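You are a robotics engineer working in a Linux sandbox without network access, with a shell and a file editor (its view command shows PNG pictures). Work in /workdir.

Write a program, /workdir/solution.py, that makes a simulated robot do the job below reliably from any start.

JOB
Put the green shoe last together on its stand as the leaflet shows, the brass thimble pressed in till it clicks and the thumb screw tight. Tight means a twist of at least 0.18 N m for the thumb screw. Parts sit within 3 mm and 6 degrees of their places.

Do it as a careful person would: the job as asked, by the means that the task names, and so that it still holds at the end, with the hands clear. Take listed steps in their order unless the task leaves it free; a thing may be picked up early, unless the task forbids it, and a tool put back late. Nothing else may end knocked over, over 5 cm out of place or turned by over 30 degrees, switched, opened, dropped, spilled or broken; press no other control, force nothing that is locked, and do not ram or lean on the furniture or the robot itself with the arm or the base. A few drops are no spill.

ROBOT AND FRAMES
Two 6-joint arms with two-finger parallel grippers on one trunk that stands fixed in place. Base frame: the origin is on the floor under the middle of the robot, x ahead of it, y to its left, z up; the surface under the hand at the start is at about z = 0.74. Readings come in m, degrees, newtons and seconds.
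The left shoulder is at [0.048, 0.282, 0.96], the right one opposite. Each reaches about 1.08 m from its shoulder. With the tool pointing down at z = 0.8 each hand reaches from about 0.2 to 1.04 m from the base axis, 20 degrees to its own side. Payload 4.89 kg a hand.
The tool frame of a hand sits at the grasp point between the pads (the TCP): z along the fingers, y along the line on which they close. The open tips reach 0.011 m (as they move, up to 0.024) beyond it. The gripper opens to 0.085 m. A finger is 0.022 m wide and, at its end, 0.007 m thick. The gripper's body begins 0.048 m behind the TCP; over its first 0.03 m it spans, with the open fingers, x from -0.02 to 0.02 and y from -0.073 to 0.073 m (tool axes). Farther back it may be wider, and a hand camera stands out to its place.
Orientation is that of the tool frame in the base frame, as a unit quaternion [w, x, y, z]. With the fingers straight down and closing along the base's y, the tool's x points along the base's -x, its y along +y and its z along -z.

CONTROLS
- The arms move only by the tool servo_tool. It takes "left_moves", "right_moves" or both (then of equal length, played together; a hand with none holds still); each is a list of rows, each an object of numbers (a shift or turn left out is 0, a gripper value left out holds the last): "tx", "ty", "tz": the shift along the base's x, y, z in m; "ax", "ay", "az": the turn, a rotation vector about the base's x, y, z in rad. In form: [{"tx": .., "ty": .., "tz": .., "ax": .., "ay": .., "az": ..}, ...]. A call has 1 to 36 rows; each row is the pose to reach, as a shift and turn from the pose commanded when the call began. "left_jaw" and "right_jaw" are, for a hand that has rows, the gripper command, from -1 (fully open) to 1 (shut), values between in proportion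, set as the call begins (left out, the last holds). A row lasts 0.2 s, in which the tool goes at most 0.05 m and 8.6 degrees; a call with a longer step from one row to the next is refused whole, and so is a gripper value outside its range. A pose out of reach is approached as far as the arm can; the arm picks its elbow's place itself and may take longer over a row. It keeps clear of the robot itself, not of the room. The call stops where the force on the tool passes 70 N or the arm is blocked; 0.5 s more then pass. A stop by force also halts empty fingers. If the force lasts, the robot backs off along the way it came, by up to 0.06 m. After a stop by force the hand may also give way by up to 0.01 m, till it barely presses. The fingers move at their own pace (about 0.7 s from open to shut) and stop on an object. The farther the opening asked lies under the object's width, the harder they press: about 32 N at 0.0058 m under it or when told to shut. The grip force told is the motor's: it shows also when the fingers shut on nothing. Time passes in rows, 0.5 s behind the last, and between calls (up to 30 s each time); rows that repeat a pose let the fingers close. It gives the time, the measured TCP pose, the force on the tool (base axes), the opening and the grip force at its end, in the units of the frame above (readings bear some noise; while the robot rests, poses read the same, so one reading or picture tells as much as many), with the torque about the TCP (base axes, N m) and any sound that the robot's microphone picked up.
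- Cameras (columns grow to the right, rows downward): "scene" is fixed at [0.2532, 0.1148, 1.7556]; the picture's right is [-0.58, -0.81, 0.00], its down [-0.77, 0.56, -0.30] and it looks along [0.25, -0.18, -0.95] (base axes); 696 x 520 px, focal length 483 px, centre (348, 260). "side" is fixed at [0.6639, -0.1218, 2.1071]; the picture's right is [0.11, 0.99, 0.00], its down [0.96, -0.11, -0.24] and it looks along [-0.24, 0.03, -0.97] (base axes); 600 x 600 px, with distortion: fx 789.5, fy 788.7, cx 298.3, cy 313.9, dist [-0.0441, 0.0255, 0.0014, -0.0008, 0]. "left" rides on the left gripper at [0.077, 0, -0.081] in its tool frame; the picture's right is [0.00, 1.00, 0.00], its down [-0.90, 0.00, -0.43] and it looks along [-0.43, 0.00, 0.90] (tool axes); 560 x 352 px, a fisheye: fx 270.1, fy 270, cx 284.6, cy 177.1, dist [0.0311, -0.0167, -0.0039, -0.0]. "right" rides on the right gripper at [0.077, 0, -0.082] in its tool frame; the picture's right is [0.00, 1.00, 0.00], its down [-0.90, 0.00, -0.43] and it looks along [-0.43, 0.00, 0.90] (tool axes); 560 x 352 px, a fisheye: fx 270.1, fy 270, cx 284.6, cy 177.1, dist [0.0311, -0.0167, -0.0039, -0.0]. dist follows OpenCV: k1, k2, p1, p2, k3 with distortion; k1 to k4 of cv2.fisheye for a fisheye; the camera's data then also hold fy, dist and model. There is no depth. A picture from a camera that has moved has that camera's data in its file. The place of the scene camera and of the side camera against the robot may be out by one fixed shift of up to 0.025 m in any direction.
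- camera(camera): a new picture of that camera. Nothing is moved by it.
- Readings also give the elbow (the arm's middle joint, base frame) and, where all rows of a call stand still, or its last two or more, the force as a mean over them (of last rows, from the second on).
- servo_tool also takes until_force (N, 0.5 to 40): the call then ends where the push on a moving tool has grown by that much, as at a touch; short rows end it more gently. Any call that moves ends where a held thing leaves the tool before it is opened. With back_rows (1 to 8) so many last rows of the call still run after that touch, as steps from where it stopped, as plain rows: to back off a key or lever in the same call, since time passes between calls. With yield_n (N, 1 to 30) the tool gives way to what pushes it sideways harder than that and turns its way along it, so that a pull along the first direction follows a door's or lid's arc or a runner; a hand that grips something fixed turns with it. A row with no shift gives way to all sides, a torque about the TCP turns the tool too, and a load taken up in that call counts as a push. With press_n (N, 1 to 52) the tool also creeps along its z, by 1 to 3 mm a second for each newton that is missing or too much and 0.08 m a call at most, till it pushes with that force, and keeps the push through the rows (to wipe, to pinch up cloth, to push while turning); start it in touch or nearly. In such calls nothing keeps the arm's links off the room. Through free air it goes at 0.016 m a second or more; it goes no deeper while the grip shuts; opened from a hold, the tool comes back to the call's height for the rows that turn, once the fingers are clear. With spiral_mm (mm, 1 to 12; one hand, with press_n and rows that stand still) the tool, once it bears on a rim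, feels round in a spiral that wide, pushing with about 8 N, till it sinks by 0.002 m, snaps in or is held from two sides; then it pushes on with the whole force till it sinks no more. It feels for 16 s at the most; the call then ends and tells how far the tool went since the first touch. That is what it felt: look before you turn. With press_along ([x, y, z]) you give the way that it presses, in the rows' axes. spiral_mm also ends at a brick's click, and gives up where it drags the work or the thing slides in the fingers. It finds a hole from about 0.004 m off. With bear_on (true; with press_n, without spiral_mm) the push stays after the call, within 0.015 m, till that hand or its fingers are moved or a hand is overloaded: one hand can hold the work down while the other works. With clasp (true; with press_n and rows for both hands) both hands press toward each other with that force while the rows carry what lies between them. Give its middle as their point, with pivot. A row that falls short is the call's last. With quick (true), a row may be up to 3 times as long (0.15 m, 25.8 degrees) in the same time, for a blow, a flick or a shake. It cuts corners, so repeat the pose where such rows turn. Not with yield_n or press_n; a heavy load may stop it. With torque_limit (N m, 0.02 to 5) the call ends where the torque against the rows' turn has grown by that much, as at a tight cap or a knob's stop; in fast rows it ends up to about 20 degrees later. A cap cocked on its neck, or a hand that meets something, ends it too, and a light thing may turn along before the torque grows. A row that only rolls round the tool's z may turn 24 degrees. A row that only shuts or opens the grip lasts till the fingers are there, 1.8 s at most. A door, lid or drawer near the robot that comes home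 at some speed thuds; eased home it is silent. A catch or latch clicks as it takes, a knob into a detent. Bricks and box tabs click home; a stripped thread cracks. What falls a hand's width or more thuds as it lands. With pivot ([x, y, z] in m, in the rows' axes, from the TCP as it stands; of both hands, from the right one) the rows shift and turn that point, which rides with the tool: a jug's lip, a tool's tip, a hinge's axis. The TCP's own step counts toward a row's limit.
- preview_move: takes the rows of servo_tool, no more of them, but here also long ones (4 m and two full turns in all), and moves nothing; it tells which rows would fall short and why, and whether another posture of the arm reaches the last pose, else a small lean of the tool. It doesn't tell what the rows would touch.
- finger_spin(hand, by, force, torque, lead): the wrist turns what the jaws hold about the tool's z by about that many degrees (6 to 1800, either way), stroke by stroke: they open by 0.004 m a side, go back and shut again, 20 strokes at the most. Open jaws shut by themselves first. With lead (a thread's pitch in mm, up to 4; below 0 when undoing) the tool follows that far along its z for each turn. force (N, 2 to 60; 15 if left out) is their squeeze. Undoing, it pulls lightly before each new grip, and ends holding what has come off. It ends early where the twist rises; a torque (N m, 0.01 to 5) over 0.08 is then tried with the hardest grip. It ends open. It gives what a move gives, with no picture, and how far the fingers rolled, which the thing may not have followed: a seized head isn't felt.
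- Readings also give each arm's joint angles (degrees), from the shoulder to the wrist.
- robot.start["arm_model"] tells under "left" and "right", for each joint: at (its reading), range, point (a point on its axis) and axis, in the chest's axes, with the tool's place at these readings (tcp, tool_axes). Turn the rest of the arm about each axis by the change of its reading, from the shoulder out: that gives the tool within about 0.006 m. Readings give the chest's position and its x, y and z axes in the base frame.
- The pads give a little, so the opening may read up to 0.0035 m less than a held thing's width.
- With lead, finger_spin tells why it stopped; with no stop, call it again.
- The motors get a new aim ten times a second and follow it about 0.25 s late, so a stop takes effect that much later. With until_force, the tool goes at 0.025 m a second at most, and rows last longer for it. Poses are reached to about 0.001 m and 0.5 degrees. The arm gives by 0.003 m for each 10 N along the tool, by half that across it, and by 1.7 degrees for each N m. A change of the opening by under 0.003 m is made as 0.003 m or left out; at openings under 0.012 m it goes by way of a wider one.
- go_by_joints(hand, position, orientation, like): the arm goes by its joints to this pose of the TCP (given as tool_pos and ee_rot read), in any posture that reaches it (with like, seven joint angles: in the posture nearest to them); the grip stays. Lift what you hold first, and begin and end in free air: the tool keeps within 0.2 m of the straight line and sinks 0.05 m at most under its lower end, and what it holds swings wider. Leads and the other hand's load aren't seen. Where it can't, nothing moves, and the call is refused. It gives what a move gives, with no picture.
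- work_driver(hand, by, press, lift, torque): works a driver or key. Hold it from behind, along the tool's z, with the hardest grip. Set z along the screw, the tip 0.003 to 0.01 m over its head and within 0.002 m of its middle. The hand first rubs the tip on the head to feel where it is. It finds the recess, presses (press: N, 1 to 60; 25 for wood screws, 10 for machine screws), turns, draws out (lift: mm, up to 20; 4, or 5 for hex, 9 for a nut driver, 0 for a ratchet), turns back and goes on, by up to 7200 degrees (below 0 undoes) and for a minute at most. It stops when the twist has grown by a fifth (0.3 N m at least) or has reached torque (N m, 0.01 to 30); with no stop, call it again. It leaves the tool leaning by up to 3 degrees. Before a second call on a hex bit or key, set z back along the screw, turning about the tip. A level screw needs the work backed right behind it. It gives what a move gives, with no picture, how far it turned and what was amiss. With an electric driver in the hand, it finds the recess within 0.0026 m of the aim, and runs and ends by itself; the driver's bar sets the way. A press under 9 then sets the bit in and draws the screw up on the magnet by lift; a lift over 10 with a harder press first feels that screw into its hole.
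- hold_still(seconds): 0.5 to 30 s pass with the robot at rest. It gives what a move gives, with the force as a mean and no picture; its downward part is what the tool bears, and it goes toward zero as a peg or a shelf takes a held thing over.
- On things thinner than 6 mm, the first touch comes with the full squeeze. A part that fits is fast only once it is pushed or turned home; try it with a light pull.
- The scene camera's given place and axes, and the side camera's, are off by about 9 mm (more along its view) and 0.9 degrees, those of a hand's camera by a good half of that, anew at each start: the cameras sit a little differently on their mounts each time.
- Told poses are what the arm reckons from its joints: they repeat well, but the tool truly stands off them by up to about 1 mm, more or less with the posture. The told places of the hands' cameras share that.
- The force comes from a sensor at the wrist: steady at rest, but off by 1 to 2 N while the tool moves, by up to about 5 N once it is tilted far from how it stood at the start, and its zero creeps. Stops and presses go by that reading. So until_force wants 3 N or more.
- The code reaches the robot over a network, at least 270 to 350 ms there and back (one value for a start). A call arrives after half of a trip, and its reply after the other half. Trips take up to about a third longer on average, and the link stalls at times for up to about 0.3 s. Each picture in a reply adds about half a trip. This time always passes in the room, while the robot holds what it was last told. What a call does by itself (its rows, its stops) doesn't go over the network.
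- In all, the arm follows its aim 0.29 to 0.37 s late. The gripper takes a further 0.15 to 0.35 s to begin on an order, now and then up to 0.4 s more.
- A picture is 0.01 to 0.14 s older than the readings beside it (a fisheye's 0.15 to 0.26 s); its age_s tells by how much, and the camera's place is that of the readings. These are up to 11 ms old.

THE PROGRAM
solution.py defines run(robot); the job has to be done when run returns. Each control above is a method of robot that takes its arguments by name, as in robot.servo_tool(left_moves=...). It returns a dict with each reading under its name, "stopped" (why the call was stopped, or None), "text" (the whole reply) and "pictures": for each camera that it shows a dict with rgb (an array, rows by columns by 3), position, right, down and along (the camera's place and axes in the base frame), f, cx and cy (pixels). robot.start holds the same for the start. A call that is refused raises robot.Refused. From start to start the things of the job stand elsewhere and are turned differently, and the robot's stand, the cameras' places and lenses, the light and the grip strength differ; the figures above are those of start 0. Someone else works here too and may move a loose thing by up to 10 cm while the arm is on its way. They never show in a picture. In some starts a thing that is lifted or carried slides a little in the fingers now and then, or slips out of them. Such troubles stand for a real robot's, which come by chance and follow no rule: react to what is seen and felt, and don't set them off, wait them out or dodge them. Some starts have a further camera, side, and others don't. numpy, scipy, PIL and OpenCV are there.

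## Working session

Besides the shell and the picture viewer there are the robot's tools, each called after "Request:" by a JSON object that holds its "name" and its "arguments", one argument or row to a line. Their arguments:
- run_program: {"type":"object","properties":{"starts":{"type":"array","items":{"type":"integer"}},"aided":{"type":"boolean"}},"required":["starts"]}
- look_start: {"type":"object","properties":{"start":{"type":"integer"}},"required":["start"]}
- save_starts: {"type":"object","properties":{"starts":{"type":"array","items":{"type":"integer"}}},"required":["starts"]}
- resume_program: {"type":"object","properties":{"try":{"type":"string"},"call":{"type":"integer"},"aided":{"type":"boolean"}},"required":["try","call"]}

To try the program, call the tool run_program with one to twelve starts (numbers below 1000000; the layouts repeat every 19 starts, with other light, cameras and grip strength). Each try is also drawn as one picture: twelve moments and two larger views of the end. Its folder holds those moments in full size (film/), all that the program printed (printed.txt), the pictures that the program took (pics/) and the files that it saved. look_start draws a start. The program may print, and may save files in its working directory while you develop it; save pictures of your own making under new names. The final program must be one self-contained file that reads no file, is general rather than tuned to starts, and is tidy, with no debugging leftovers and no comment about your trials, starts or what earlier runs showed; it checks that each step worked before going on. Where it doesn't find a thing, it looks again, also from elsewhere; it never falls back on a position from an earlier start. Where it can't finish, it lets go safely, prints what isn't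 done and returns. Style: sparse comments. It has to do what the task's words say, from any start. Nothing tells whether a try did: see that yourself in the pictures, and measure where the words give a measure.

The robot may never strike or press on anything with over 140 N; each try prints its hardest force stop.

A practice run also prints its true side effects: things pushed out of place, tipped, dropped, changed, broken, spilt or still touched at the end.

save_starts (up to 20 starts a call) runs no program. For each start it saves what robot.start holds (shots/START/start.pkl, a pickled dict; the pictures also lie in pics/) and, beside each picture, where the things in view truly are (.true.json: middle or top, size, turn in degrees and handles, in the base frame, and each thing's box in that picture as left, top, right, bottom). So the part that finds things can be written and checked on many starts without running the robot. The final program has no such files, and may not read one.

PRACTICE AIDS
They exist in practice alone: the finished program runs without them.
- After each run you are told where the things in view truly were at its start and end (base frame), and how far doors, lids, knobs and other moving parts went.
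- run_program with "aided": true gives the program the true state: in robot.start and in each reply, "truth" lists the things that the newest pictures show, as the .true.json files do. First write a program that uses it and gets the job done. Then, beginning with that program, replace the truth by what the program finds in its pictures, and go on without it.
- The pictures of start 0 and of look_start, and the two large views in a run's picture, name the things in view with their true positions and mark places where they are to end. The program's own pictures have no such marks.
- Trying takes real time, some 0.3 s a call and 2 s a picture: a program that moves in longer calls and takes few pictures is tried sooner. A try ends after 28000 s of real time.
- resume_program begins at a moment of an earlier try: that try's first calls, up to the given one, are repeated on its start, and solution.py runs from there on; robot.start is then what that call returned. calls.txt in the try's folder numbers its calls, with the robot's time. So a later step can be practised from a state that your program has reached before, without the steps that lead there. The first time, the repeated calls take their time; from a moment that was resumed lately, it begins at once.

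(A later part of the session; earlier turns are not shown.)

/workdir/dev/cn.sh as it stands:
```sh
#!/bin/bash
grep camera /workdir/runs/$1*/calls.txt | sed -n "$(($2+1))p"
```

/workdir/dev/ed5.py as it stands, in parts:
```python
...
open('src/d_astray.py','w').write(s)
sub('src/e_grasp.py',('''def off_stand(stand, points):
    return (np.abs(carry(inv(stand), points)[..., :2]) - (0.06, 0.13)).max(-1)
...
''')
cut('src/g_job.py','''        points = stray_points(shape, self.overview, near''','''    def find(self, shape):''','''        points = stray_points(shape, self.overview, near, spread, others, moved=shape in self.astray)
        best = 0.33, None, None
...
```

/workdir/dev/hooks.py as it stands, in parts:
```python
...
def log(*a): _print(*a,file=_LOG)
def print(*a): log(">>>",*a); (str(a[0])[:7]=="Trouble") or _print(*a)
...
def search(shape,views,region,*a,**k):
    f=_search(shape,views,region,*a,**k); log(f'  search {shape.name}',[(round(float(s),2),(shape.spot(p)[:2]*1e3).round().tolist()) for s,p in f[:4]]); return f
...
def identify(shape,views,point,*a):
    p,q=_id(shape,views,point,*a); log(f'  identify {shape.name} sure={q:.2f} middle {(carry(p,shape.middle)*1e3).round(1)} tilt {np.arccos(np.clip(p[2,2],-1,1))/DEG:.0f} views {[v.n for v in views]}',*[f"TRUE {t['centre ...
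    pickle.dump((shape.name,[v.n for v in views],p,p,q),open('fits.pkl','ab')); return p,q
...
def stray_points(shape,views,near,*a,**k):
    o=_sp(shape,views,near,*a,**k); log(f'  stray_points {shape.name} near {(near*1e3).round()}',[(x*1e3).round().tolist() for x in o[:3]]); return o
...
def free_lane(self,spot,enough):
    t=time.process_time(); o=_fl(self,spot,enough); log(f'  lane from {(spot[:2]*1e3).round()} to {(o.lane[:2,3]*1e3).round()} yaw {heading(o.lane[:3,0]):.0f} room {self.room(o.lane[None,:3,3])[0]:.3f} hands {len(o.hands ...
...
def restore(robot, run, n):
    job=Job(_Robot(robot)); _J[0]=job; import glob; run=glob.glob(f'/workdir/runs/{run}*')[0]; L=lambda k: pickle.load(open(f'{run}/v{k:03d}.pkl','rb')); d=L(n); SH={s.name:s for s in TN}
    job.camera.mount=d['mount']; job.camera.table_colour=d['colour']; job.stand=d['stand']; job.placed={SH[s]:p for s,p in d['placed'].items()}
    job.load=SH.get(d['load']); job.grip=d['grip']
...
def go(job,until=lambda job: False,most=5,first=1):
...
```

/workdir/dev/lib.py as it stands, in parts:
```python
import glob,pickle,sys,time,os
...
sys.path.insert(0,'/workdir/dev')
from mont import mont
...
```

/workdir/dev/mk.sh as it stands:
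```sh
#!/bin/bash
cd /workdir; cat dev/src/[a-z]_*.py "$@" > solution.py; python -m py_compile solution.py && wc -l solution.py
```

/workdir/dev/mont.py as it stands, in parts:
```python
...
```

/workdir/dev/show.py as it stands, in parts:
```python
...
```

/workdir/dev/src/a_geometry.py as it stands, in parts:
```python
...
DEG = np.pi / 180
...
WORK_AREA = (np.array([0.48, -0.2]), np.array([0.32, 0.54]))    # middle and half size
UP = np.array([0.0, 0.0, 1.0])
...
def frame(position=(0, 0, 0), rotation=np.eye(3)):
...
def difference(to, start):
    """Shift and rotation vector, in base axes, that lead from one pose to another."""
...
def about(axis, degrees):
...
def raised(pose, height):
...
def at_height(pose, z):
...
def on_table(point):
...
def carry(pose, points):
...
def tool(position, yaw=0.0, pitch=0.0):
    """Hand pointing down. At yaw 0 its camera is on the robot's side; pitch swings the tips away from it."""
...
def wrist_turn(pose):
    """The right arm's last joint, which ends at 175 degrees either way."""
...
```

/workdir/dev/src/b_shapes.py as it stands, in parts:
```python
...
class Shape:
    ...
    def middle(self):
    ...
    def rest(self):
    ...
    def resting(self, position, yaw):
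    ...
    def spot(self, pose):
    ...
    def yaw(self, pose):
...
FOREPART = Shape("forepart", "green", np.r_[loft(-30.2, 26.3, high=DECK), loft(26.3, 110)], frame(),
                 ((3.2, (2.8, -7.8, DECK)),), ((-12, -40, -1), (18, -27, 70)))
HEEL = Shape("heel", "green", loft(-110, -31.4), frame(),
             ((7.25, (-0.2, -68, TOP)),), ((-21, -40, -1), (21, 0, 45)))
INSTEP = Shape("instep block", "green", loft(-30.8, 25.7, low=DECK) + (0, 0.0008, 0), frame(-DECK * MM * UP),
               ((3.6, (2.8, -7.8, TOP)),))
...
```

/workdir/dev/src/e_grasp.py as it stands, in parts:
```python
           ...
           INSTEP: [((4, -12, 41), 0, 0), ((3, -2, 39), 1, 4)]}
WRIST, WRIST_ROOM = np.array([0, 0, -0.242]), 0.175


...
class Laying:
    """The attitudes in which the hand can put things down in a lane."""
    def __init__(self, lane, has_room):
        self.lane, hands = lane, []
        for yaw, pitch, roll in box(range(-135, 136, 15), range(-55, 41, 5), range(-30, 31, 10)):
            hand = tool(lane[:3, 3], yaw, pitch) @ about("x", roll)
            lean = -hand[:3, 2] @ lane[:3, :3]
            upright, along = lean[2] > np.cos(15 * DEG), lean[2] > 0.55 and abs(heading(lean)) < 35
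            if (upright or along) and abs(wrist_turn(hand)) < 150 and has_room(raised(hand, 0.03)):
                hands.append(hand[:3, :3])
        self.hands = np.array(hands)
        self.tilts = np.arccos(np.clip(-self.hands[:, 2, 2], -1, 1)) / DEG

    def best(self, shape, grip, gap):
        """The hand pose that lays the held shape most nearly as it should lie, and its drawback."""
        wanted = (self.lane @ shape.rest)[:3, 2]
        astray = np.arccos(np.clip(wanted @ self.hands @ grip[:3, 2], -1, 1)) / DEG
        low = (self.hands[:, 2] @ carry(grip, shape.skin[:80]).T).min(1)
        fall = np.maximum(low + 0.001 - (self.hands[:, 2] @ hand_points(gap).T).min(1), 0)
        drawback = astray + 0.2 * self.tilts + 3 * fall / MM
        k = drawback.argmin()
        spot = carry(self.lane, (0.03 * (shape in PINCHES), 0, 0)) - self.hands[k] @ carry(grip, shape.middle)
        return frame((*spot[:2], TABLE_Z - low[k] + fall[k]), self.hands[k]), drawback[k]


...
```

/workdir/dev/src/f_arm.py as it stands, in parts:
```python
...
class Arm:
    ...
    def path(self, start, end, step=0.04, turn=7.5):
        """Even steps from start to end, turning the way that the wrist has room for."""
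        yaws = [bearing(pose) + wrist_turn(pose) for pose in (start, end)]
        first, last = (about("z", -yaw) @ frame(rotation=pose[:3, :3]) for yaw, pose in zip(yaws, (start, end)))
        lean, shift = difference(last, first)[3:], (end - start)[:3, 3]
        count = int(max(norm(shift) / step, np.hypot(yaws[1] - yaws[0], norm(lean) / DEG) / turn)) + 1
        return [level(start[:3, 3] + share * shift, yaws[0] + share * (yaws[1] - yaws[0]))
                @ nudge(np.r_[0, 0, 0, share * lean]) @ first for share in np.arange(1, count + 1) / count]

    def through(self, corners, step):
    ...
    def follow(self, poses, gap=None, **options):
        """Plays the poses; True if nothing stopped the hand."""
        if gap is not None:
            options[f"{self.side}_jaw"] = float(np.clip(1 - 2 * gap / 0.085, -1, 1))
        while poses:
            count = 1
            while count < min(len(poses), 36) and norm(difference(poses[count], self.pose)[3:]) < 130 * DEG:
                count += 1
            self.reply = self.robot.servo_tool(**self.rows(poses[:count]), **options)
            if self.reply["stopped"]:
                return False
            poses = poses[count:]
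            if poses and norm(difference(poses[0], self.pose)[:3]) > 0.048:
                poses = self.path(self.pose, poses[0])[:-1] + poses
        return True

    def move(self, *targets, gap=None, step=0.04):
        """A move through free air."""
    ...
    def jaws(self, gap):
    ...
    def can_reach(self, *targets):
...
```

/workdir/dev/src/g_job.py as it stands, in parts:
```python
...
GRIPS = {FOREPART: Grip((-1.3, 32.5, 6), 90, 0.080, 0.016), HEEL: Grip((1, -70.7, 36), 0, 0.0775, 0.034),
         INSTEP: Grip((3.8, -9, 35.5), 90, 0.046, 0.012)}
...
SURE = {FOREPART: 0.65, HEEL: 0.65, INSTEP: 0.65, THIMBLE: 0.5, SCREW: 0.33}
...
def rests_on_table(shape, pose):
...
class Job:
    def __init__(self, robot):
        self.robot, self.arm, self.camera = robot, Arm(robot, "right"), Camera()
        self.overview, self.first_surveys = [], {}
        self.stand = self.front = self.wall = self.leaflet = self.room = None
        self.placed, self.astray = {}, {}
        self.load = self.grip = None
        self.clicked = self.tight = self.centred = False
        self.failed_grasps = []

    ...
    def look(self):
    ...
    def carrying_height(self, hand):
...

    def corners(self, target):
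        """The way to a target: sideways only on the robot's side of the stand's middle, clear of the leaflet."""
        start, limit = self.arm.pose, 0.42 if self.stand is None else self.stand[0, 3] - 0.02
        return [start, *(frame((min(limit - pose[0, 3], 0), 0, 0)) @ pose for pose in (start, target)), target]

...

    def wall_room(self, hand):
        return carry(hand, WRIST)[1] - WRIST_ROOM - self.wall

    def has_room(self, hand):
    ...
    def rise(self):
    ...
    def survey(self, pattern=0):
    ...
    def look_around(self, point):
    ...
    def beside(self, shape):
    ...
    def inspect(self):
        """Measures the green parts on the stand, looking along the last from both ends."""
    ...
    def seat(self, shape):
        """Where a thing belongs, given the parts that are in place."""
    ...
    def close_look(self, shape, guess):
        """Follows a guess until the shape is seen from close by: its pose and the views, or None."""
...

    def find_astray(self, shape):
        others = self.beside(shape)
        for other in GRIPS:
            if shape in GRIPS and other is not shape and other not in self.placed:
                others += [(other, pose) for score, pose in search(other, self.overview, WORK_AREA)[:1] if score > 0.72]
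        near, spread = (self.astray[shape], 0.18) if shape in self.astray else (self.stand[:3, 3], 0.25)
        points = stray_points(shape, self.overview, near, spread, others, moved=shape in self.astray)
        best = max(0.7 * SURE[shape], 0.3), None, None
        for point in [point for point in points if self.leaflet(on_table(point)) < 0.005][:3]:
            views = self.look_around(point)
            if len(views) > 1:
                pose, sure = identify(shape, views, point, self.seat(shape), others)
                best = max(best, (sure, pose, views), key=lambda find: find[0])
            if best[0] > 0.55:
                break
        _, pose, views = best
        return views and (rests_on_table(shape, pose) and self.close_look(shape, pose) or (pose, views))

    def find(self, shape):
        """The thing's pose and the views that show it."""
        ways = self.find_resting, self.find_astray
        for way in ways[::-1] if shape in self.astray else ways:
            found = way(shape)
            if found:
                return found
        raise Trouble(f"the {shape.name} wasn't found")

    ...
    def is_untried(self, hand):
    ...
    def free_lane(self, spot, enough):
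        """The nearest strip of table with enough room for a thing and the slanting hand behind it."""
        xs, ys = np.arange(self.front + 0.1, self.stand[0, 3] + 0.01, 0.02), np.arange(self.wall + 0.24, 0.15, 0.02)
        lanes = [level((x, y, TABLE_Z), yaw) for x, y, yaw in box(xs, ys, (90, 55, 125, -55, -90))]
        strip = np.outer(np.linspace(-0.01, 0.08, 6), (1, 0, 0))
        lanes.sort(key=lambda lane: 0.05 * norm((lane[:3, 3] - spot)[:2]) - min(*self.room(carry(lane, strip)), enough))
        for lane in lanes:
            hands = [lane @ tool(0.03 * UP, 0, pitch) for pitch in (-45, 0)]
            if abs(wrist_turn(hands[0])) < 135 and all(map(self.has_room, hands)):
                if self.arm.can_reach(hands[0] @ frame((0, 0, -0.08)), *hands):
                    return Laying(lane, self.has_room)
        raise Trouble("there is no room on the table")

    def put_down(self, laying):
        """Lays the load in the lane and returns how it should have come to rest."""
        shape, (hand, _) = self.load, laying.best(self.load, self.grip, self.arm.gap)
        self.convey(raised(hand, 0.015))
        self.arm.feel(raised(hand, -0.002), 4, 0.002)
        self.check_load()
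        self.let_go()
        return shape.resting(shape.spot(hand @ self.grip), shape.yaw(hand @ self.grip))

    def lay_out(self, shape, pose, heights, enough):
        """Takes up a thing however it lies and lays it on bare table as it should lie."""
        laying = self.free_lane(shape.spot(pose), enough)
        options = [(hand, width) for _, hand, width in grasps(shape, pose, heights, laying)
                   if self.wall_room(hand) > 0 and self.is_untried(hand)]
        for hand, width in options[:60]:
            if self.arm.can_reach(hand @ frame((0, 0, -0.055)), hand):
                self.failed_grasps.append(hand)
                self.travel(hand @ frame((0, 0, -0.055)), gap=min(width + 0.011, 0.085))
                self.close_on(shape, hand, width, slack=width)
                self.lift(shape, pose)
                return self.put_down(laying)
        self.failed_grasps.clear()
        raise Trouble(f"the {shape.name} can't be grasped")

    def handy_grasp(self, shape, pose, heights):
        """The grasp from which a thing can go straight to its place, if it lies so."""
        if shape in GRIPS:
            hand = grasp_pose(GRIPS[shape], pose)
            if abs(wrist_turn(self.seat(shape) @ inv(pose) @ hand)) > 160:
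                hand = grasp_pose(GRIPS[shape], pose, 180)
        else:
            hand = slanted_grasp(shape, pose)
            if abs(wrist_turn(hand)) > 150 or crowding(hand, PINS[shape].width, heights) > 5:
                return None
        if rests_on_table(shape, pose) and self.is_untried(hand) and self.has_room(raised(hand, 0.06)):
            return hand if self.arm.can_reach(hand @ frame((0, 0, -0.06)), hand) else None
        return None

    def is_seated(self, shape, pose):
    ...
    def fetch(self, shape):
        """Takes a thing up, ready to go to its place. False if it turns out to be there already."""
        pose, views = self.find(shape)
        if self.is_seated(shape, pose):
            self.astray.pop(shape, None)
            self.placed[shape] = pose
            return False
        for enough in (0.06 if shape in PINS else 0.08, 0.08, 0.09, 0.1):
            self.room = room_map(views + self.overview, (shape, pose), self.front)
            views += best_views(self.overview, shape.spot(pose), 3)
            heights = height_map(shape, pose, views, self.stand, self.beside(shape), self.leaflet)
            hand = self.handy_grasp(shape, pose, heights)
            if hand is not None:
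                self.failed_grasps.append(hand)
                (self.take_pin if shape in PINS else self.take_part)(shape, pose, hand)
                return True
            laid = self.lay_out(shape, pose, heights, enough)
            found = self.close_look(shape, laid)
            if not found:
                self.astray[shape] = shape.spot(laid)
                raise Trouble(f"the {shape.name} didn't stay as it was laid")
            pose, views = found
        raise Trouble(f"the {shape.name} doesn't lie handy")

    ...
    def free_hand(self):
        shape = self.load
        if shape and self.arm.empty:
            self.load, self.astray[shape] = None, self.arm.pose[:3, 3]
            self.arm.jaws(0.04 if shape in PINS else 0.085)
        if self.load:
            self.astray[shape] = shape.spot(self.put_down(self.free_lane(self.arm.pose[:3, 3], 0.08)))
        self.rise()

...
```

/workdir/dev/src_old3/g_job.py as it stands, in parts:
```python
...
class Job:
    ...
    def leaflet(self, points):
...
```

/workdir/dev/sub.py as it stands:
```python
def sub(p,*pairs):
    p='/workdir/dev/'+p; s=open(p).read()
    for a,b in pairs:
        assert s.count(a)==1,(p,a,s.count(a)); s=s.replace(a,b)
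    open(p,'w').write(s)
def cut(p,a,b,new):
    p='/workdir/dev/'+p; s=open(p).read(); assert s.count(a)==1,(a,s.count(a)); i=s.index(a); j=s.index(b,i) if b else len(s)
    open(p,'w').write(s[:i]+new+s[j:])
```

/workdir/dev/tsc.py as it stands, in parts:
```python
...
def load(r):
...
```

```bash
cd /workdir; grep -v "fit stand" runs/028_start77/log.txt | cut -c1-200 | head -50
```

```text
  edges [ 0.22 -0.64]
  fit forepart inspect<work share=0.84 change=[-1.8  2.1 -0.1 -0.  -0.  -2.4] on stand=[-1.1  1.9  0.4  0.2 -0.3 -2.3]
  fit heel inspect<work share=0.92 change=[-7.6  3.1  0.2 -0.2 -0.  -2. ] on stand=[-7.2  2.5  1.1 -0.5 -0.  -2.2]
  stray_points instep block near [456. -66. 856.] [[396.0, -74.0, 766.0], [732.0, -190.0, 846.0], [816.0, -314.0, 758.0]]
  stray_points instep block near [396. -74. 766.] [[396.0, -74.0, 758.0], [472.0, -26.0, 838.0]]
  identify instep block sure=0.77 middle [389.4 -77.8 754.4] tilt 175 views [9, 10, 11, 12, 13] TRUE [0.389, -0.078, 0.753] tilt 177
  lane from [389. -78.] to [ 340. -260.] yaw -55 room 0.084 hands 748 0.2s
  grasps instep block n=249 0.2s [(115, 169, 30, 57), (116, -11, 30, 57), (119, -11, 30, 57), (119, 169, 30, 57)]
  339s close_on<lay_out [] ok=True off=[ 0.1 -0.1  0.3] z=0.7750 F=[0.2, 0.4, 0.2] gap=0.0568 
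  357s put_down<lay_out [4] ok=False off=[-0.1 -0.1  3.4] z=0.7757 F=[-2.5, -3.3, 0.9] gap=0.0568 
  look 14 look_closely<close_look 
  locate instep block sure=0.29 at [ 353.7 -255.6  740. ] yaw 86.9 moved 29
>>> Trouble: the instep block didn't stay as it was laid
  fit forepart inspect<work share=0.87 change=[-0.  -0.1  0.2  0.  -0.1  0.1] on stand=[-1.   1.9  0.6  0.2 -0.4 -2.2]
  fit heel inspect<work share=0.93 change=[-0.1 -0.2  0.1 -0.2  0.  -0.3] on stand=[-7.1  2.5  1.2 -0.6 -0.  -2.4]
  stray_points instep block near [ 357. -285.  740.] [[357.0, -269.0, 766.0], [601.0, -257.0, 790.0], [557.0, -285.0, 846.0]]
  stray_points instep block near [ 357. -269.  766.] [[357.0, -269.0, 766.0], [437.0, -245.0, 846.0]]
  identify instep block sure=0.94 middle [ 353.  -270.4  754.1] tilt 176 views [23, 24, 25, 26, 27] TRUE [0.353, -0.271, 0.753] tilt 177
  lane from [ 353. -270.] to [ 360. -280.] yaw -55 room 0.084 hands 733 0.2s
  grasps instep block n=189 0.1s [(91, -2, 45, 48), (94, -2, 45, 48), (97, -2, 45, 48), (98, -2, 45, 51)]
  454s close_on<lay_out [] ok=True off=[ 0.  -0.1  0.2] z=0.7677 F=[-1.9, -2.1, 0.3] gap=0.0568 
>>> Trouble: row 1 steps farther than a row can; nothing moved
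  lane from [ 356. -278.] to [ 340. -300.] yaw 125 room 0.112 hands 719 0.2s
  471s put_down<free_hand [4] ok=False off=[0.  0.5 2.2] z=0.7706 F=[1.5, 0.5, 1.9] gap=0.0568 
  fit forepart inspect<work share=0.88 change=[ 0.2  0.2 -0.3 -0.  -0.  -0. ] on stand=[-1.   2.1  0.3  0.2 -0.5 -2.2]
  fit heel inspect<work share=0.92 change=[ 0.3  0.1 -0.1 -0.1 -0.   0.3] on stand=[-7.1  2.5  1.1 -0.7 -0.1 -2.1]
  stray_points instep block near [ 323. -275.  740.] [[331.0, -299.0, 766.0], [555.0, -211.0, 838.0], [583.0, -259.0, 806.0]]
  stray_points instep block near [ 331. -299.  766.] [[331.0, -303.0, 766.0]]
  identify instep block sure=0.91 middle [ 332.5 -315.2  754.1] tilt 177 views [37, 38, 39, 40, 41] TRUE [0.332, -0.316, 0.753] tilt 177
  lane from [ 332. -315.] to [ 340. -320.] yaw 125 room 0.128 hands 716 0.2s
  grasps instep block n=231 0.2s [(97, -137, 45, 51), (99, -47, 45, 57), (100, -137, 45, 51), (101, -137, 45, 48)]
  568s close_on<lay_out [] ok=True off=[0.2 0.3 0.4] z=0.7681 F=[0.8, 1.7, 4.4] gap=0.0488 
  578s convey<put_down [] ok=False off=[ 1.3 -7.  19.4] z=0.8017 F=[0.7, 2.7, 1.0] gap=0.0369 stopped in row 10 (right hand): the held thing left the tool; the commanded pose is now the measured one s
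>>> Trouble: the hand was stopped: stopped in row 10 (right hand): the held thing left the tool; the commanded pose is now the measured one
  fit forepart inspect<work share=0.86 change=[-0.1 -0.1  0.   0.2 -0.1  0.1] on stand=[-1.   2.1  0.4  0.4 -0.6 -2.1]
  fit heel inspect<work share=0.88 change=[-0.1 -0.2 -0.1 -0.1  0.2 -0.1] on stand=[-7.2  2.5  0.9 -0.9  0.1 -2.2]
  stray_points instep block near [ 324. -289.  802.] [[284.0, -309.0, 750.0], [608.0, -261.0, 782.0], [620.0, -189.0, 798.0]]
  stray_points instep block near [ 284. -309.  750.] [[284.0, -309.0, 750.0]]
  identify instep block sure=0.96 middle [ 285.2 -315.9  754.2] tilt 145 views [50, 51, 52, 53, 54] TRUE [0.285, -0.316, 0.753] tilt 144
  lane from [ 285. -316.] to [ 320. -320.] yaw -55 room 0.140 hands 653 0.2s
  grasps instep block n=189 0.1s [(76, -19, 45, 57), (79, -19, 45, 57), (82, -19, 45, 57), (83, -19, 45, 57)]
  669s close_on<lay_out [] ok=True off=[0.  0.3 0.1] z=0.7683 F=[-0.2, 0.3, 3.8] gap=0.0568 
  681s put_down<lay_out [4] ok=False off=[-0.8 -0.1 14.3] z=0.7879 F=[-1.0, -0.7, 1.0] gap=0.0568 
  look 55 look_closely<close_look 
  locate instep block sure=0.41 at [ 328.3 -299.2  740. ] yaw 32.0 moved 46
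>>> Trouble: the instep block didn't stay as it was laid
  fit forepart inspect<work share=0.87 change=[-0.1 -0.  -0.1 -0.1 -0.  -0. ] on stand=[-1.   1.9  0.3  0.3 -0.6 -2.1]
  fit heel inspect<work share=0.91 change=[-0.1 -0.   0.2 -0.  -0.2 -0.1] on stand=[-7.   2.3  1.1 -0.9 -0.  -2.3]
  stray_points instep block near [ 337. -345.  740.] [[317.0, -317.0, 750.0], [593.0, -257.0, 798.0], [601.0, -177.0, 822.0]]
  stray_points instep block near [ 317. -317.  750.] [[317.0, -313.0, 766.0]]
```

```bash
cd /workdir; grep -v "fit " runs/028_start77/log.txt | cut -c1-200 | tail -8; cd dev; python show.py 028 14 23 25 50 52 55 -z
```

```text
  stray_points instep block near [ 317. -317.  750.] [[317.0, -313.0, 766.0]]
  identify instep block sure=0.88 middle [ 319.  -311.5  754.1] tilt 177 views [65, 66, 67, 68, 69] TRUE [0.319, -0.312, 0.753] tilt 177
  lane from [ 319. -311.] to [ 320. -320.] yaw -55 room 0.138 hands 653 0.2s
  grasps instep block n=189 0.1s [(98, -65, 45, 57), (99, 115, 45, 57), (101, -65, 45, 57), (102, 115, 45, 57)]
  783s close_on<lay_out [] ok=True off=[ 0.1 -0.1  0. ] z=0.7725 F=[-0.1, -0.5, 0.0] gap=0.0568 
  797s put_down<lay_out [4] ok=False off=[0.2 0.1 2.2] z=0.7685 F=[-0.7, 0.5, 0.2] gap=0.0568 
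  802s let_go<put_down [] ok=False off=[-4.6 16.5 -0.7] z=0.7876 F=[-0.7, 0.3, -0.7] gap=0.0696 the right forearm leant on something, up to 77 N hardest press of base, trunk or arm so far: 76 N stops 
>>> Trouble: the hand was stopped: stopped in row 5 (right hand): the arm was blocked (forearm on something outside); the commanded pose is now the measured one
```

View /workdir/view/a.png

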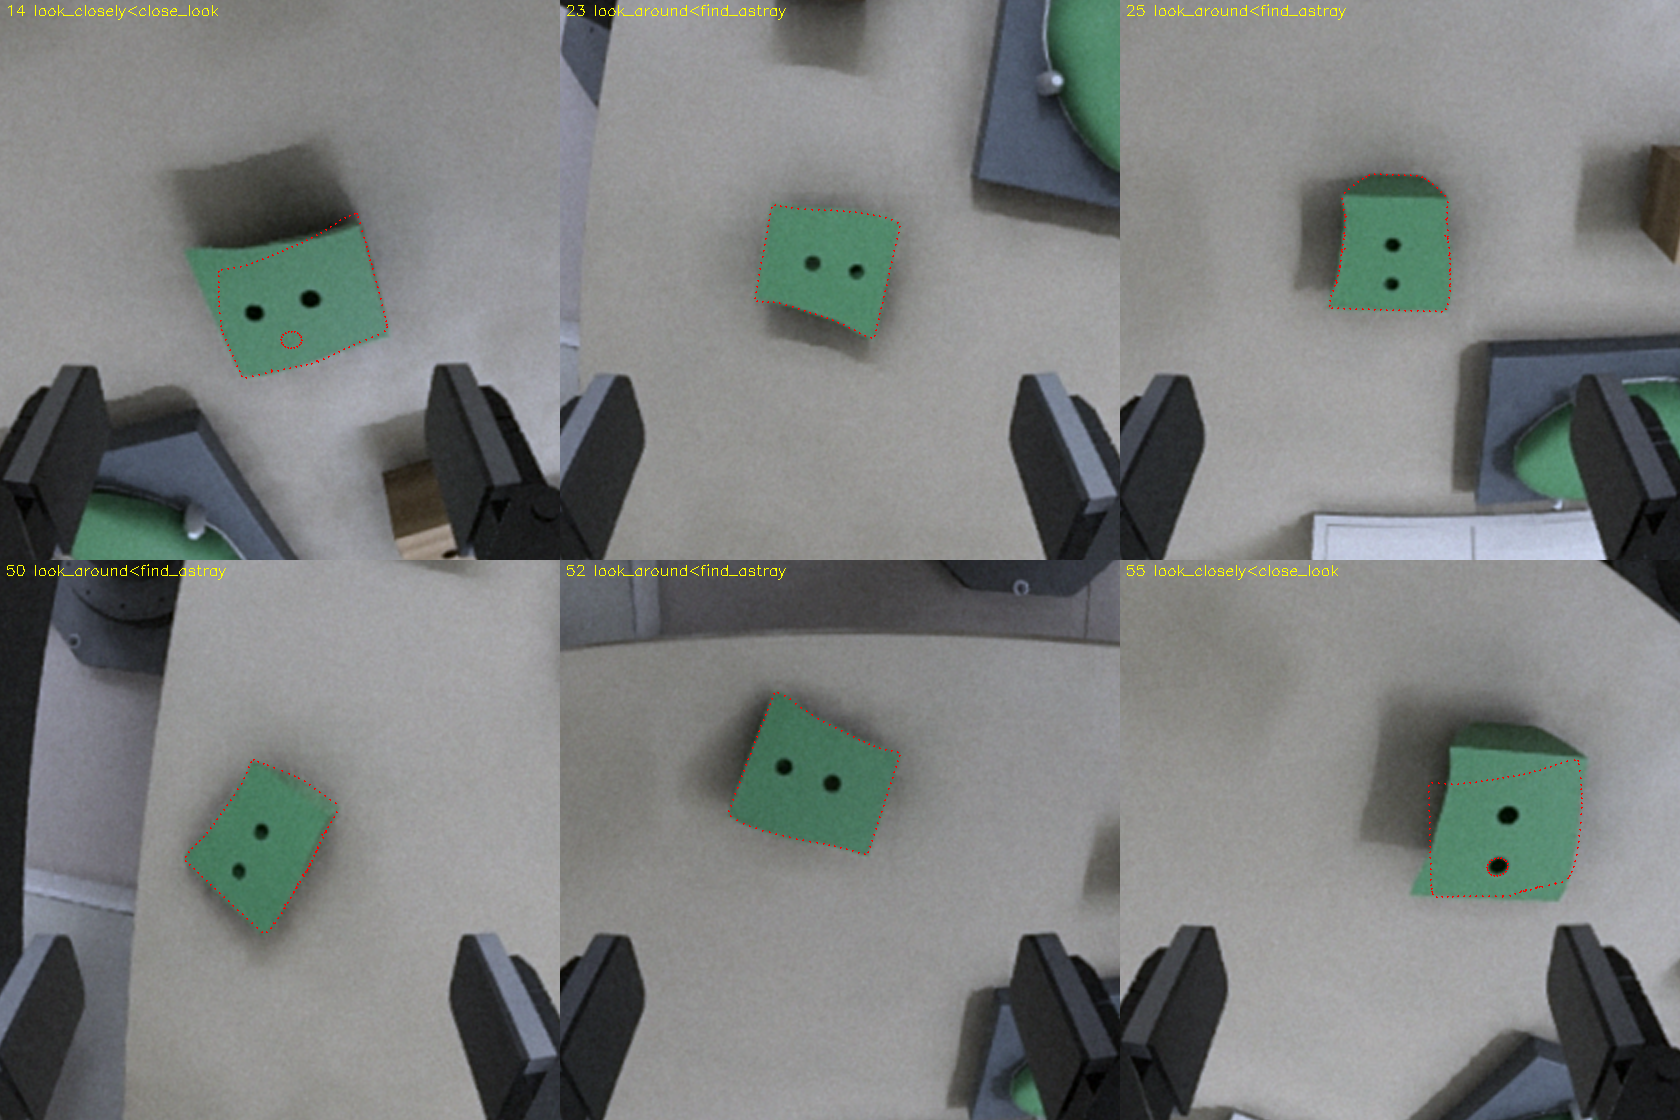

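```bash
cd /workdir/dev; cat > tb.py <<'E'
from lib import *
from scipy.spatial import ConvexHull, cKDTree
n=20000; k=np.arange(n)+.5; z=1-2*k/n; a=k*np.pi*(3-5**.5); S=np.c_[np.sqrt(1-z*z)*np.cos(a),np.sqrt(1-z*z)*np.sin(a),z]
N=cKDTree(S).query(S,25)[1]
for sh in (INSTEP,HEEL,FOREPART):
    vol=np.array([ConvexHull(p,qhull_options='QJ').volume for p in sh.pieces])
    cs=[]
    for p in sh.pieces:
        h=ConvexHull(p,qhull_options='QJ'); R=np.random.default_rng(0).uniform(p.min(0),p.max(0),(4000,3)); cs.append(R[(R@h.equations[:,:3].T+h.equations[:,3]<=0).all(1)].mean(0))
    com=vol@np.array(cs)/vol.sum(); P=sh.pieces.reshape(-1,3)
    H=((com-P)@S.T).max(0); st=N[np.arange(n),H[N].argmin(1)]
    for _ in range(10): st=st[st]
    print(sh.name,'com',(com*1e3).round(1))
    for m in np.unique(st):
        if (st==m).mean()>0.008:
            ang=np.arccos(np.clip(S[st!=m]@S[m],-1,1)).min()/DEG
            print('   up',S[m].round(2),'tilt',round(np.arccos(S[m,2])/DEG),'basin %.0f%%'%(100*(st==m).mean()),'margin',round(ang),'h',round(H[m]*1e3,1))
E
python tb.py
```

```text
instep block com [ 3.8 -4.2 43.3]
   up [0.   0.01 1.  ] tilt 1 basin 33% margin 60 h 10.7
   up [ 0.    1.   -0.01] tilt 91 basin 8% margin 22 h 26.1
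   up [-0.85  0.05 -0.52] tilt 121 basin 14% margin 6 h 18.7
   up [ 0.77 -0.06 -0.63] tilt 129 basin 14% margin 13 h 18.3
   up [-0.17 -0.58 -0.8 ] tilt 143 basin 2% margin 3 h 18.1
   up [-0.   -0.58 -0.82] tilt 145 basin 7% margin 6 h 18.0
   up [ 0.17 -0.54 -0.83] tilt 146 basin 1% margin 2 h 18.0
   up [ 0.38 -0.39 -0.84] tilt 147 basin 4% margin 4 h 17.8
   up [-0.   -0.02 -1.  ] tilt 179 basin 15% margin 29 h 16.3
heel com [  0.7 -67.   25.9]
   up [0.   0.01 1.  ] tilt 1 basin 19% margin 47 h 26.3
   up [-0.01 -1.   -0.  ] tilt 90 basin 11% margin 31 h 36.0
   up [-0.98  0.03 -0.21] tilt 102 basin 32% margin 55 h 24.6
   up [ 0.97 -0.07 -0.22] tilt 102 basin 32% margin 55 h 25.9
   up [ 0.01  0.01 -1.  ] tilt 179 basin 6% margin 17 h 34.0
forepart com [ 0.3 32.6 14.7]
   up [0.   0.01 1.  ] tilt 1 basin 38% margin 66 h 15.4
   up [ 0.    1.   -0.01] tilt 91 basin 3% margin 15 h 63.1
   up [ 0.   -0.3  -0.95] tilt 162 basin 59% margin 78 h 24.8
```

```bash
cd /workdir/dev; cat > ed6.py <<'E'
from sub import *
sub('src/f_arm.py',
('''        count = int(max(norm(shift) / step, np.hypot(yaws[1] - yaws[0], norm(lean) / DEG) / turn)) + 1
''','''        count = int(max(norm(shift) / step, norm((yaws[1] - yaws[0]) * UP + lean / DEG) / turn)) + 1
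'''),
('''            if poses and norm(difference(poses[0], self.pose)[:3]) > 0.048:
                poses = self.path(self.pose, poses[0])[:-1] + poses
''','''            if poses:
                poses = self.path(self.pose, poses[0], 0.048, 8.4)[:-1] + poses
'''))
sub('src/e_grasp.py',
('''WRIST, WRIST_ROOM = np.array([0, 0, -0.242]), 0.175
''','''# Attitudes in which a green part stays: its upward axis, by how many degrees that may be missed, and the drawback.
STANCES = {FOREPART: [(UP, 65, 0)], HEEL: [(UP, 42, 0), ((0.98, 0, -0.21), 40, 70), ((-0.98, 0, -0.21), 40, 70)],
           INSTEP: [(UP, 52, 0), ((0, 1, 0), 16, 70)]}
WRIST, WRIST_ROOM = np.array([0, 0, -0.242]), 0.18
BACK = frame((0, 0, -0.055))
'''),
('has_room(raised(hand, 0.03))','has_room(raised(hand, 0.03) @ BACK)'),
('''        """The hand pose that lays the held shape most nearly as it should lie, and its drawback."""
        wanted = (self.lane @ shape.rest)[:3, 2]
        astray = np.arccos(np.clip(wanted @ self.hands @ grip[:3, 2], -1, 1)) / DEG
''','''        """The hand pose that lays the held shape as it should lie, or a step nearer to that, and its drawback."""
        wanted, misses = (self.lane @ shape.rest)[:3, 2], []
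        for axis, margin, drawback in STANCES.get(shape, [(UP, 180, 0)]):
            off = np.arccos(np.clip(wanted @ self.hands @ grip[:3, :3] @ axis, -1, 1)) / DEG
            misses.append(drawback + off + 200 * (off > margin))
'''),
('drawback = astray + 0.2','drawback = np.min(misses, 0) + 0.2'))
cut('src/g_job.py','''    def corners(self, target):''','''    def wall_room(self''','''    def route(self, target, step):
        """The way to a target: clear of the wall, and sideways only on the robot's side of the stand's middle."""
        start, limit = self.arm.pose, 0.42 if self.stand is None else self.stand[0, 3] - 0.02
        corners = [start, *(frame((min(limit - pose[0, 3], 0), 0, 0)) @ pose for pose in (start, target)), target]
        return [start, *(frame((0, max(-self.wall_room(pose), 0), 0)) @ pose for pose in self.arm.through(corners, step))]

    def travel(self, target, gap=None):
        """Up, across and down with the empty hand."""
        shift, way = difference(target, self.arm.pose), []
        if norm(shift[:2]) > 0.03 or norm(shift[3:]) > 30 * DEG:
            way = self.route(target, 0.038)
            height = max(map(self.clear_height, way))
            way = [at_height(pose, max(pose[2, 3], height)) for pose in way]
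        self.arm.move(*way, target, gap=gap)

    def convey(self, target):
        """Carries the load no higher than what lies under it asks for, so that it can't fall far."""
        way = self.route(target, 0.02)
        needs, rows = np.array([self.carrying_height(pose) for pose in way]), np.arange(len(way))
        heights = (needs - 0.018 * np.abs(rows[:, None] - rows)).max(1)
        self.arm.move(*map(at_height, way, heights), target, step=0.028)

''')
cut('src/g_job.py','''    def find_astray(self''','''    def find(self, shape):''','''    def other_parts(self, shape):
        """What is in place, and the loose parts that a green one might be mistaken for."""
        loose = [other for other in GRIPS if shape in GRIPS and other is not shape and other not in self.placed]
        finds = [(other, find) for other in loose for find in search(other, self.overview, WORK_AREA)[:1]]
        return self.beside(shape) + [(other, pose) for other, (score, pose) in finds if score > 0.72]

    def examine(self, shape, points):
        """Looks for a thing in any attitude at these points: its pose and the views, or None."""
        best, others = (max(0.7 * SURE[shape], 0.3), None, None), self.other_parts(shape)
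        for point in points:
            views = self.look_around(point)
            if len(views) > 1:
                pose, sure = identify(shape, views, point, self.seat(shape), others)
                best = max(best, (sure, pose, views), key=lambda find: find[0])
            if best[0] > 0.55:
                break
        _, pose, views = best
        return views and (rests_on_table(shape, pose) and self.close_look(shape, pose) or (pose, views))

    def find_astray(self, shape):
        near, spread = (self.astray[shape], 0.18) if shape in self.astray else (self.stand[:3, 3], 0.25)
        points = stray_points(shape, self.overview, near, spread, self.other_parts(shape), moved=shape in self.astray)
        return self.examine(shape, [point for point in points if self.leaflet(on_table(point)) < 0.005][:3])

''')
sub('src/g_job.py',
('''        self.stand = self.front = self.wall = self.leaflet = self.room = None
''','''        self.stand = self.leaflet = self.room = None
        self.front = self.wall = -np.inf
'''),
('''            hands = [lane @ tool(0.03 * UP, 0, pitch) for pitch in (-45, 0)]
            if abs(wrist_turn(hands[0])) < 135 and all(map(self.has_room, hands)):
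                if self.arm.can_reach(hands[0] @ frame((0, 0, -0.08)), *hands):
                    return Laying(lane, self.has_room)
''','''            slant, upright = (lane @ tool(0.03 * UP, 0, pitch) for pitch in (-45, 0))
            hands = slant @ BACK, slant, upright
            if abs(wrist_turn(slant)) < 135 and all(map(self.has_room, hands)) and self.arm.can_reach(*hands):
                return Laying(lane, self.has_room)
'''),
('''        """Lays the load in the lane and returns how it should have come to rest."""''','''        """Lays the load in the lane and returns its pose as it was let go."""'''),
('''        self.let_go()
        return shape.resting(shape.spot(hand @ self.grip), shape.yaw(hand @ self.grip))
''','''        self.astray[shape] = shape.spot(hand @ self.grip)
        self.let_go()
        return hand @ self.grip
'''),
('''if self.wall_room(hand) > 0 and''','''if self.wall_room(hand @ BACK) > 0 and'''),
('''self.arm.can_reach(hand @ frame((0, 0, -0.055)), hand):''','''self.arm.can_reach(hand @ BACK, hand):'''),
('''self.travel(hand @ frame((0, 0, -0.055)), gap''','''self.travel(hand @ BACK, gap'''),
('''        if rests_on_table(shape, pose) and self.is_untried(hand) and self.has_room(raised(hand, 0.06)):
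            return hand if self.arm.can_reach(hand @ frame((0, 0, -0.06)), hand) else None
        return None
''','''        handy = rests_on_table(shape, pose) and self.is_untried(hand) and self.has_room(hand @ BACK)
        return hand if handy and self.arm.can_reach(hand @ BACK, hand) else None
'''),
('''            found = self.close_look(shape, laid)
            if not found:
                self.astray[shape] = shape.spot(laid)
''','''            found = (self.close_look(shape, shape.resting(shape.spot(laid), shape.yaw(laid)))
                     or self.examine(shape, [carry(laid, shape.middle)]))
            if not found:
'''),
('''            self.astray[shape] = shape.spot(self.put_down(self.free_lane(self.arm.pose[:3, 3], 0.08)))
''','''            self.put_down(self.free_lane(self.arm.pose[:3, 3], 0.08))
'''))
E
python ed6.py; cat > r9.py <<'E'
_rng=np.random.default_rng(1)
_pd=Job.put_down
def put_down(self,laying):
    self.look(); p=_pd(self,laying); log('  let go up',p[2,:3]); return p
Job.put_down=put_down
_lg=Job.let_go
def let_go(self):
    if self.load: self.look(); log('  model in hand',(carry(self.grip,self.load.middle)*1e3).round(1),'tilt',round(np.arccos((self.arm.pose@self.grip)[2,2])/DEG))
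    _lg(self)
Job.let_go=let_go
class Got(Exception): pass
def run(robot):
    job=restore(robot,'027_start77',37); job.astray[INSTEP]=np.array([.456,-.066,.856]); job.load=None; shape=INSTEP
    job.survey(1); job.inspect()
    for k in range(5):
        try:
            job.fetch(shape); log('RESULT got it')
            a=job.arm; p=raised(frame((0.4,-0.33,0.79))@tool((0,0,0),_rng.uniform(30,100),_rng.uniform(-55,-30))@about('x',_rng.uniform(-30,30)),0.07+0.02*k)
            job.travel(p); a.jaws(0.085); job.load=None; job.astray[shape]=p[:3,3]; job.rise(); job.survey(0)
        except (Trouble,robot.Refused) as t: log('RESULT',t); job.free_hand(); job.survey(k%2)
E
./mk.sh dev/hooks.py dev/r9.py
```

```text
1673 solution.py
```

Request:
{"name": "resume_program", "arguments": {
  "try": "027_start77",
  "call": 120,
  "aided": true
}}

```text
start 77: the program ran to its end; ended at 871 s after 321 calls; force stops 0; side effects: none; picture: runs/029_start77/film.png
truly, at the start (base frame, m): last stand middle [0.475, -0.09, 0.757], turned -180.0 degrees; last forepart middle [0.386, -0.363, 0.762], turned 38.0 degrees; last heel middle [0.291, 0.109, 0.77], turned 10.0 degrees; instep block middle [0.5, 0.122, 0.753], turned -55.0 degrees; last thimble middle [0.383, 0.07, 0.749], turned -151.0 degrees; thumb screw middle [0.26, -0.055, 0.749], turned 148.0 degrees; leaflet middle [0.663, -0.12, 0.873], turned -91.0 degrees; side panel middle [0.457, 0.236, 0.757], turned -90.0 degrees; toe cap middle [0.532, 0.28, 0.757], turned -90.0 degrees; overlay board middle [0.445, 0.28, 0.748], turned -90.0 degrees; eyestay middle [0.4, 0.28, 0.757], turned 0.0 degrees; side panel middle [0.457, 0.324, 0.757], turned 90.0 degrees; eyestay middle [0.35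, 0.28, 0.757], turned 0.0 degrees
truly, at the end (base frame, m): last stand middle [0.475, -0.09, 0.757], turned 180.0 degrees; last forepart middle [0.478, -0.132, 0.78], turned 178.0 degrees; last heel middle [0.481, -0.028, 0.788], turned 178.0 degrees; instep block middle [0.362, -0.381, 0.753], turned -123.0 degrees; last thimble middle [0.383, 0.07, 0.749], turned -151.0 degrees; thumb screw middle [0.26, -0.055, 0.749], turned 148.0 degrees; stitching pallet middle [0.44, 0.52, 0.752], turned -90.0 degrees; clamp button middle [0.28, 0.46, 0.746], turned -90.0 degrees; mesh vamp middle [0.44, 0.77, 0.759], turned -90.0 degrees; side panel middle [0.457, 0.324, 0.757], turned 90.0 degrees; vamp rest middle [0.435, 0.77, 0.748], turned -90.0 degrees; leaflet middle [0.734, 0.52, 0.873], turned -90.0 degrees; eyestay middle [0.4, 0.28, 0.757], turned 0.0 degrees; eyestay middle [0.35, 0.28, 0.757], turned 0.0 degrees; parts block middle [0.326, -0.09, 0.761], turned -88.0 degrees; overlay board middle [0.445, 0.28, 0.748], turned -90.0 degrees
```

```bash
cd /workdir; grep -v -E "fit |stray_points|lane |look_closely" runs/029_start77/log.txt | cut -c1-170 | head -70
```

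```text
  edges [ 0.22 -0.64]
  identify instep block sure=0.77 middle [389.3 -77.7 754.5] tilt 175 views [9, 10, 11, 12, 13] TRUE [0.389, -0.078, 0.753] tilt 177
  grasps instep block n=252 0.2s [(267, 79, 30, 48), (315, 169, 30, 57), (316, -11, 30, 57), (318, 169, 30, 57)]
  332s close_on<lay_out [] ok=True off=[ 0.9 -0.5  2.5] z=0.7812 F=[-1.4, -3.7, 9.1] gap=0.0476 
  look 14 put_down<lay_out true in hand [21.3  3.3 20.7] tilt 176 yaw-hand -87
  345s put_down<put_down [4] ok=False off=[-0.1  0.1  0.8] z=0.7641 F=[-0.5, -1.1, 0.5] gap=0.0467 
  look 15 let_go<put_down true in hand [22.1  4.5 21.5] tilt 99 yaw-hand -97
  model in hand [19.5  4.  19.4] tilt 99
  let go up [-0.    0.99 -0.17]
  locate instep block sure=0.27 at [ 369.3 -314.3  740. ] yaw 122.6 moved 32
  identify instep block sure=0.88 middle [ 357.8 -287.3  769.5] tilt 90 views [17, 18, 19, 20, 21] TRUE [0.358, -0.288, 0.768] tilt 90
  grasps instep block n=126 0.1s [(23, -60, 30, 44), (25, -60, 45, 45), (25, -60, 30, 44), (26, -60, 45, 44)]
  401s close_on<lay_out [] ok=True off=[ 0.2 -0.3  0.3] z=0.7661 F=[1.3, 0.3, 1.5] gap=0.046 
  look 22 put_down<lay_out true in hand [-6.7  1.7  1. ] tilt 90 yaw-hand -90
  412s put_down<put_down [4] ok=False off=[-0.6  0.6  1.6] z=0.7620 F=[-1.6, -0.8, -0.9] gap=0.0456 
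  look 23 let_go<put_down true in hand [-7.8  1.9  1.1] tilt 4 yaw-hand -90
  model in hand [-7.7  2.3  0.5] tilt 5
  let go up [-0.    0.09  1.  ]
  locate instep block sure=0.93 at [ 377.4 -304.5  740. ] yaw -134.8 moved 0
  435s close_on<take_part [] ok=True off=[0.  0.  0.1] z=0.7634 F=[0.5, 0.0, 0.9] gap=0.0464 
  look 25 take_part<fetch 
  look 26 watch_load<take_part true in hand [-6.5  2.1  9.8] tilt 0 yaw-hand -89
RESULT got it
  443s travel [] ok=False off=[-20.8  21.9  17.5] z=0.8775 F=[-0.1, 0.7, 0.4] gap=0.0208 heard: thud stopped in row 9 (right hand): the held thing left the tool; the comm
RESULT the hand was stopped: stopped in row 9 (right hand): the held thing left the tool; the commanded pose is now the measured one
  identify instep block sure=0.96 middle [ 374.8 -305.6  754.7] tilt 0 views [33, 34, 35, 36, 37] TRUE [0.375, -0.306, 0.753] tilt 0
  locate instep block sure=0.93 at [ 375.2 -305.7  740. ] yaw -113.0 moved 0
  514s close_on<take_part [] ok=True off=[-0.1  0.   0.1] z=0.7638 F=[0.0, 0.1, 1.4] gap=0.046 
  look 39 take_part<fetch 
  look 40 watch_load<take_part true in hand [-6.9  2.6 10.1] tilt 0 yaw-hand -90
RESULT got it
  529s  [] ok=True off=[0. 0. 0.] z=0.8796 F=[0.1, 1.7, 0.6] gap=0.0853 heard: thud 
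  identify instep block sure=0.99 middle [ 303.5 -441.3  754.1] tilt 135 views [47, 48, 49, 50, 51] TRUE [0.303, -0.442, 0.753] tilt 135
  grasps instep block n=126 0.1s [(54, -161, 45, 57), (57, -161, 45, 57), (60, -161, 45, 57), (61, -161, 45, 57)]
  603s close_on<lay_out [] ok=True off=[ 0.1 -0.1  0.2] z=0.7684 F=[1.0, 1.6, -0.3] gap=0.0568 
  look 52 put_down<lay_out true in hand [ 6.6  0.4 13.9] tilt 135 yaw-hand 173
  610s convey<put_down [] ok=False off=[-23.5 -44.7  19.9] z=0.8096 F=[0.4, 1.1, 0.6] gap=0.0 stopped in row 16 (right hand): the held thing left the tool; the commanded 
RESULT the hand was stopped: stopped in row 16 (right hand): the held thing left the tool; the commanded pose is now the measured one
  identify instep block sure=0.97 middle [ 325.1 -361.3  759.3] tilt 120 views [59, 60, 61, 62, 63] TRUE [0.325, -0.362, 0.759] tilt 120
  grasps instep block n=126 0.1s [(41, 95, 45, 57), (42, 95, 45, 57), (44, 95, 45, 57), (45, 95, 45, 57)]
  678s close_on<lay_out [] ok=True off=[ 0.1 -0.1  0.2] z=0.7707 F=[-0.7, 0.0, 1.9] gap=0.0568 
  look 64 put_down<lay_out true in hand [ 8.  -0.3 10.4] tilt 119 yaw-hand 0
  689s put_down<put_down [4] ok=False off=[-0.1  0.2  2.2] z=0.7713 F=[1.4, 1.2, 1.8] gap=0.0568 
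  look 65 let_go<put_down true in hand [ 7.9  0.4 10.3] tilt 49 yaw-hand 174
  model in hand [7.1 0.6 9.9] tilt 49
  let go up [-0.76 -0.1   0.65]
  locate instep block sure=0.91 at [ 302.9 -279.   740. ] yaw -73.3 moved 4
  grasps instep block n=189 0.1s [(-7, 17, 0, 48), (-4, 17, 0, 45), (0, -73, 0, 57), (0, 107, 0, 57)]
  717s close_on<lay_out [] ok=True off=[-0.2  1.1  0.4] z=0.7618 F=[1.1, 2.0, 2.2] gap=0.0568 
  look 67 put_down<lay_out true in hand [ 2.5 -0.1  8.6] tilt 0 yaw-hand 0
  727s put_down<put_down [4] ok=False off=[-0.2 -0.2  2. ] z=0.7616 F=[0.8, 1.3, 1.7] gap=0.0568 
  look 68 let_go<put_down true in hand [3.4 0.  7.6] tilt 0 yaw-hand 0
  model in hand [1.7 0.  8.2] tilt 0
  let go up [-0. -0.  1.]
  locate instep block sure=0.92 at [ 441.1 -369.3  740. ] yaw -134.6 moved 1
  751s close_on<take_part [] ok=True off=[0.  0.  0.1] z=0.7650 F=[0.9, 1.2, 1.4] gap=0.0456 
  look 70 take_part<fetch 
  look 71 watch_load<take_part true in hand [-6.4  3.  11.3] tilt 1 yaw-hand -90
RESULT got it
  759s travel [] ok=False off=[ 22.7 -23.5 -43.6] z=0.8764 F=[0.5, 1.4, 0.3] gap=0.0252 heard: thud stopped in row 11 (right hand): the held thing left the tool; the comm
RESULT the hand was stopped: stopped in row 11 (right hand): the held thing left the tool; the commanded pose is now the measured one
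  identify instep block sure=0.98 middle [ 421.1 -348.3  754.7] tilt 0 views [79, 80, 81, 82, 83] TRUE [0.421, -0.348, 0.753] tilt 0
  locate instep block sure=0.93 at [ 421.6 -348.3  740. ] yaw -109.5 moved 0
  834s close_on<take_part [] ok=True off=[0.1 0.  0.1] z=0.7643 F=[0.7, 1.1, 1.1] gap=0.0456 
  look 85 take_part<fetch 
  look 86 watch_load<take_part true in hand [-6.   2.7 10.6] tilt 1 yaw-hand -90
RESULT got it
  846s  [] ok=True off=[0. 0. 0.] z=0.9402 F=[1.2, 2.3, 0.4] gap=0.0853 heard: thud 
```

```bash
cd /workdir/dev; grep -n -E "^  look" ../runs/027_start76/log.txt | head -8 | cut -c1-80; ./cn.sh 027_start76 19; cat > r9.py <<'E'
_rng=np.random.default_rng(2)
_lg=Job.let_go
def let_go(self):
    if self.load: log('  let go tilt',round(np.arccos((self.arm.pose@self.grip)[2,2])/DEG))
    _lg(self)
Job.let_go=let_go
def run(robot):
    job=restore(robot,'027_start76',19); job.survey(0)
    for shape,pitch,roll,h in ((HEEL,0,55,0.06),(HEEL,-70,0,0.12),(HEEL,-40,-40,0.13),(FOREPART,-75,0,0.16),(FOREPART,-80,20,0.2),(FOREPART,70,0,0.16)):
      for k in range(3):
        try:
            job.fetch(shape); log('RESULT got it')
            if k: break
            a=job.arm; p=frame((0.42,-0.36,0.77+h))@tool((0,0,0),90 if pitch<=0 else -90,pitch)@about('x',-roll)
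            job.travel(p); a.jaws(0.085); job.load=None; job.astray[shape]=p[:3,3]; job.rise(); job.survey(0)
        except (Trouble,robot.Refused) as t: log('RESULT',t); job.free_hand(); job.survey(k%2)
      job.free_hand(); job.survey(0)
E
./mk.sh dev/hooks.py dev/r9.py
```

```text
8:  look 19 look_closely<close_look 
11:  look 20 take_part<fetch 
13:  look 21 watch_load<take_part true in hand [ 7.5 -0.5 -2.4] tilt 1 yaw-hand 
17:  look 22 watch_load<fit_part true in hand [ 8.2 -0.3 -2.7] tilt 1 yaw-hand 9
22:  look 23 watch_load<lower_home true in hand [ 8.  -0.9 -2.5] tilt 0 yaw-hand
30:  look 26 look_closely<close_look 
33:  look 27 take_part<fetch 
35:  look 28 watch_load<take_part true in hand [ 1.3  5.3 20.6] tilt 0 yaw-hand 
45 78.3 s camera
1670 solution.py
```

```bash
cd /workdir/dev; ./cn.sh 027_start76 26; sed -i "s/'027_start76',19/'027_start76',26/; s/,(FOREPART,-75,0,0.16),(FOREPART,-80,20,0.2),(FOREPART,70,0,0.16))/,(HEEL,-75,25,0.2))/" r9.py; ./mk.sh dev/hooks.py dev/r9.py
```

```text
73 137.8 s camera
1670 solution.py
```

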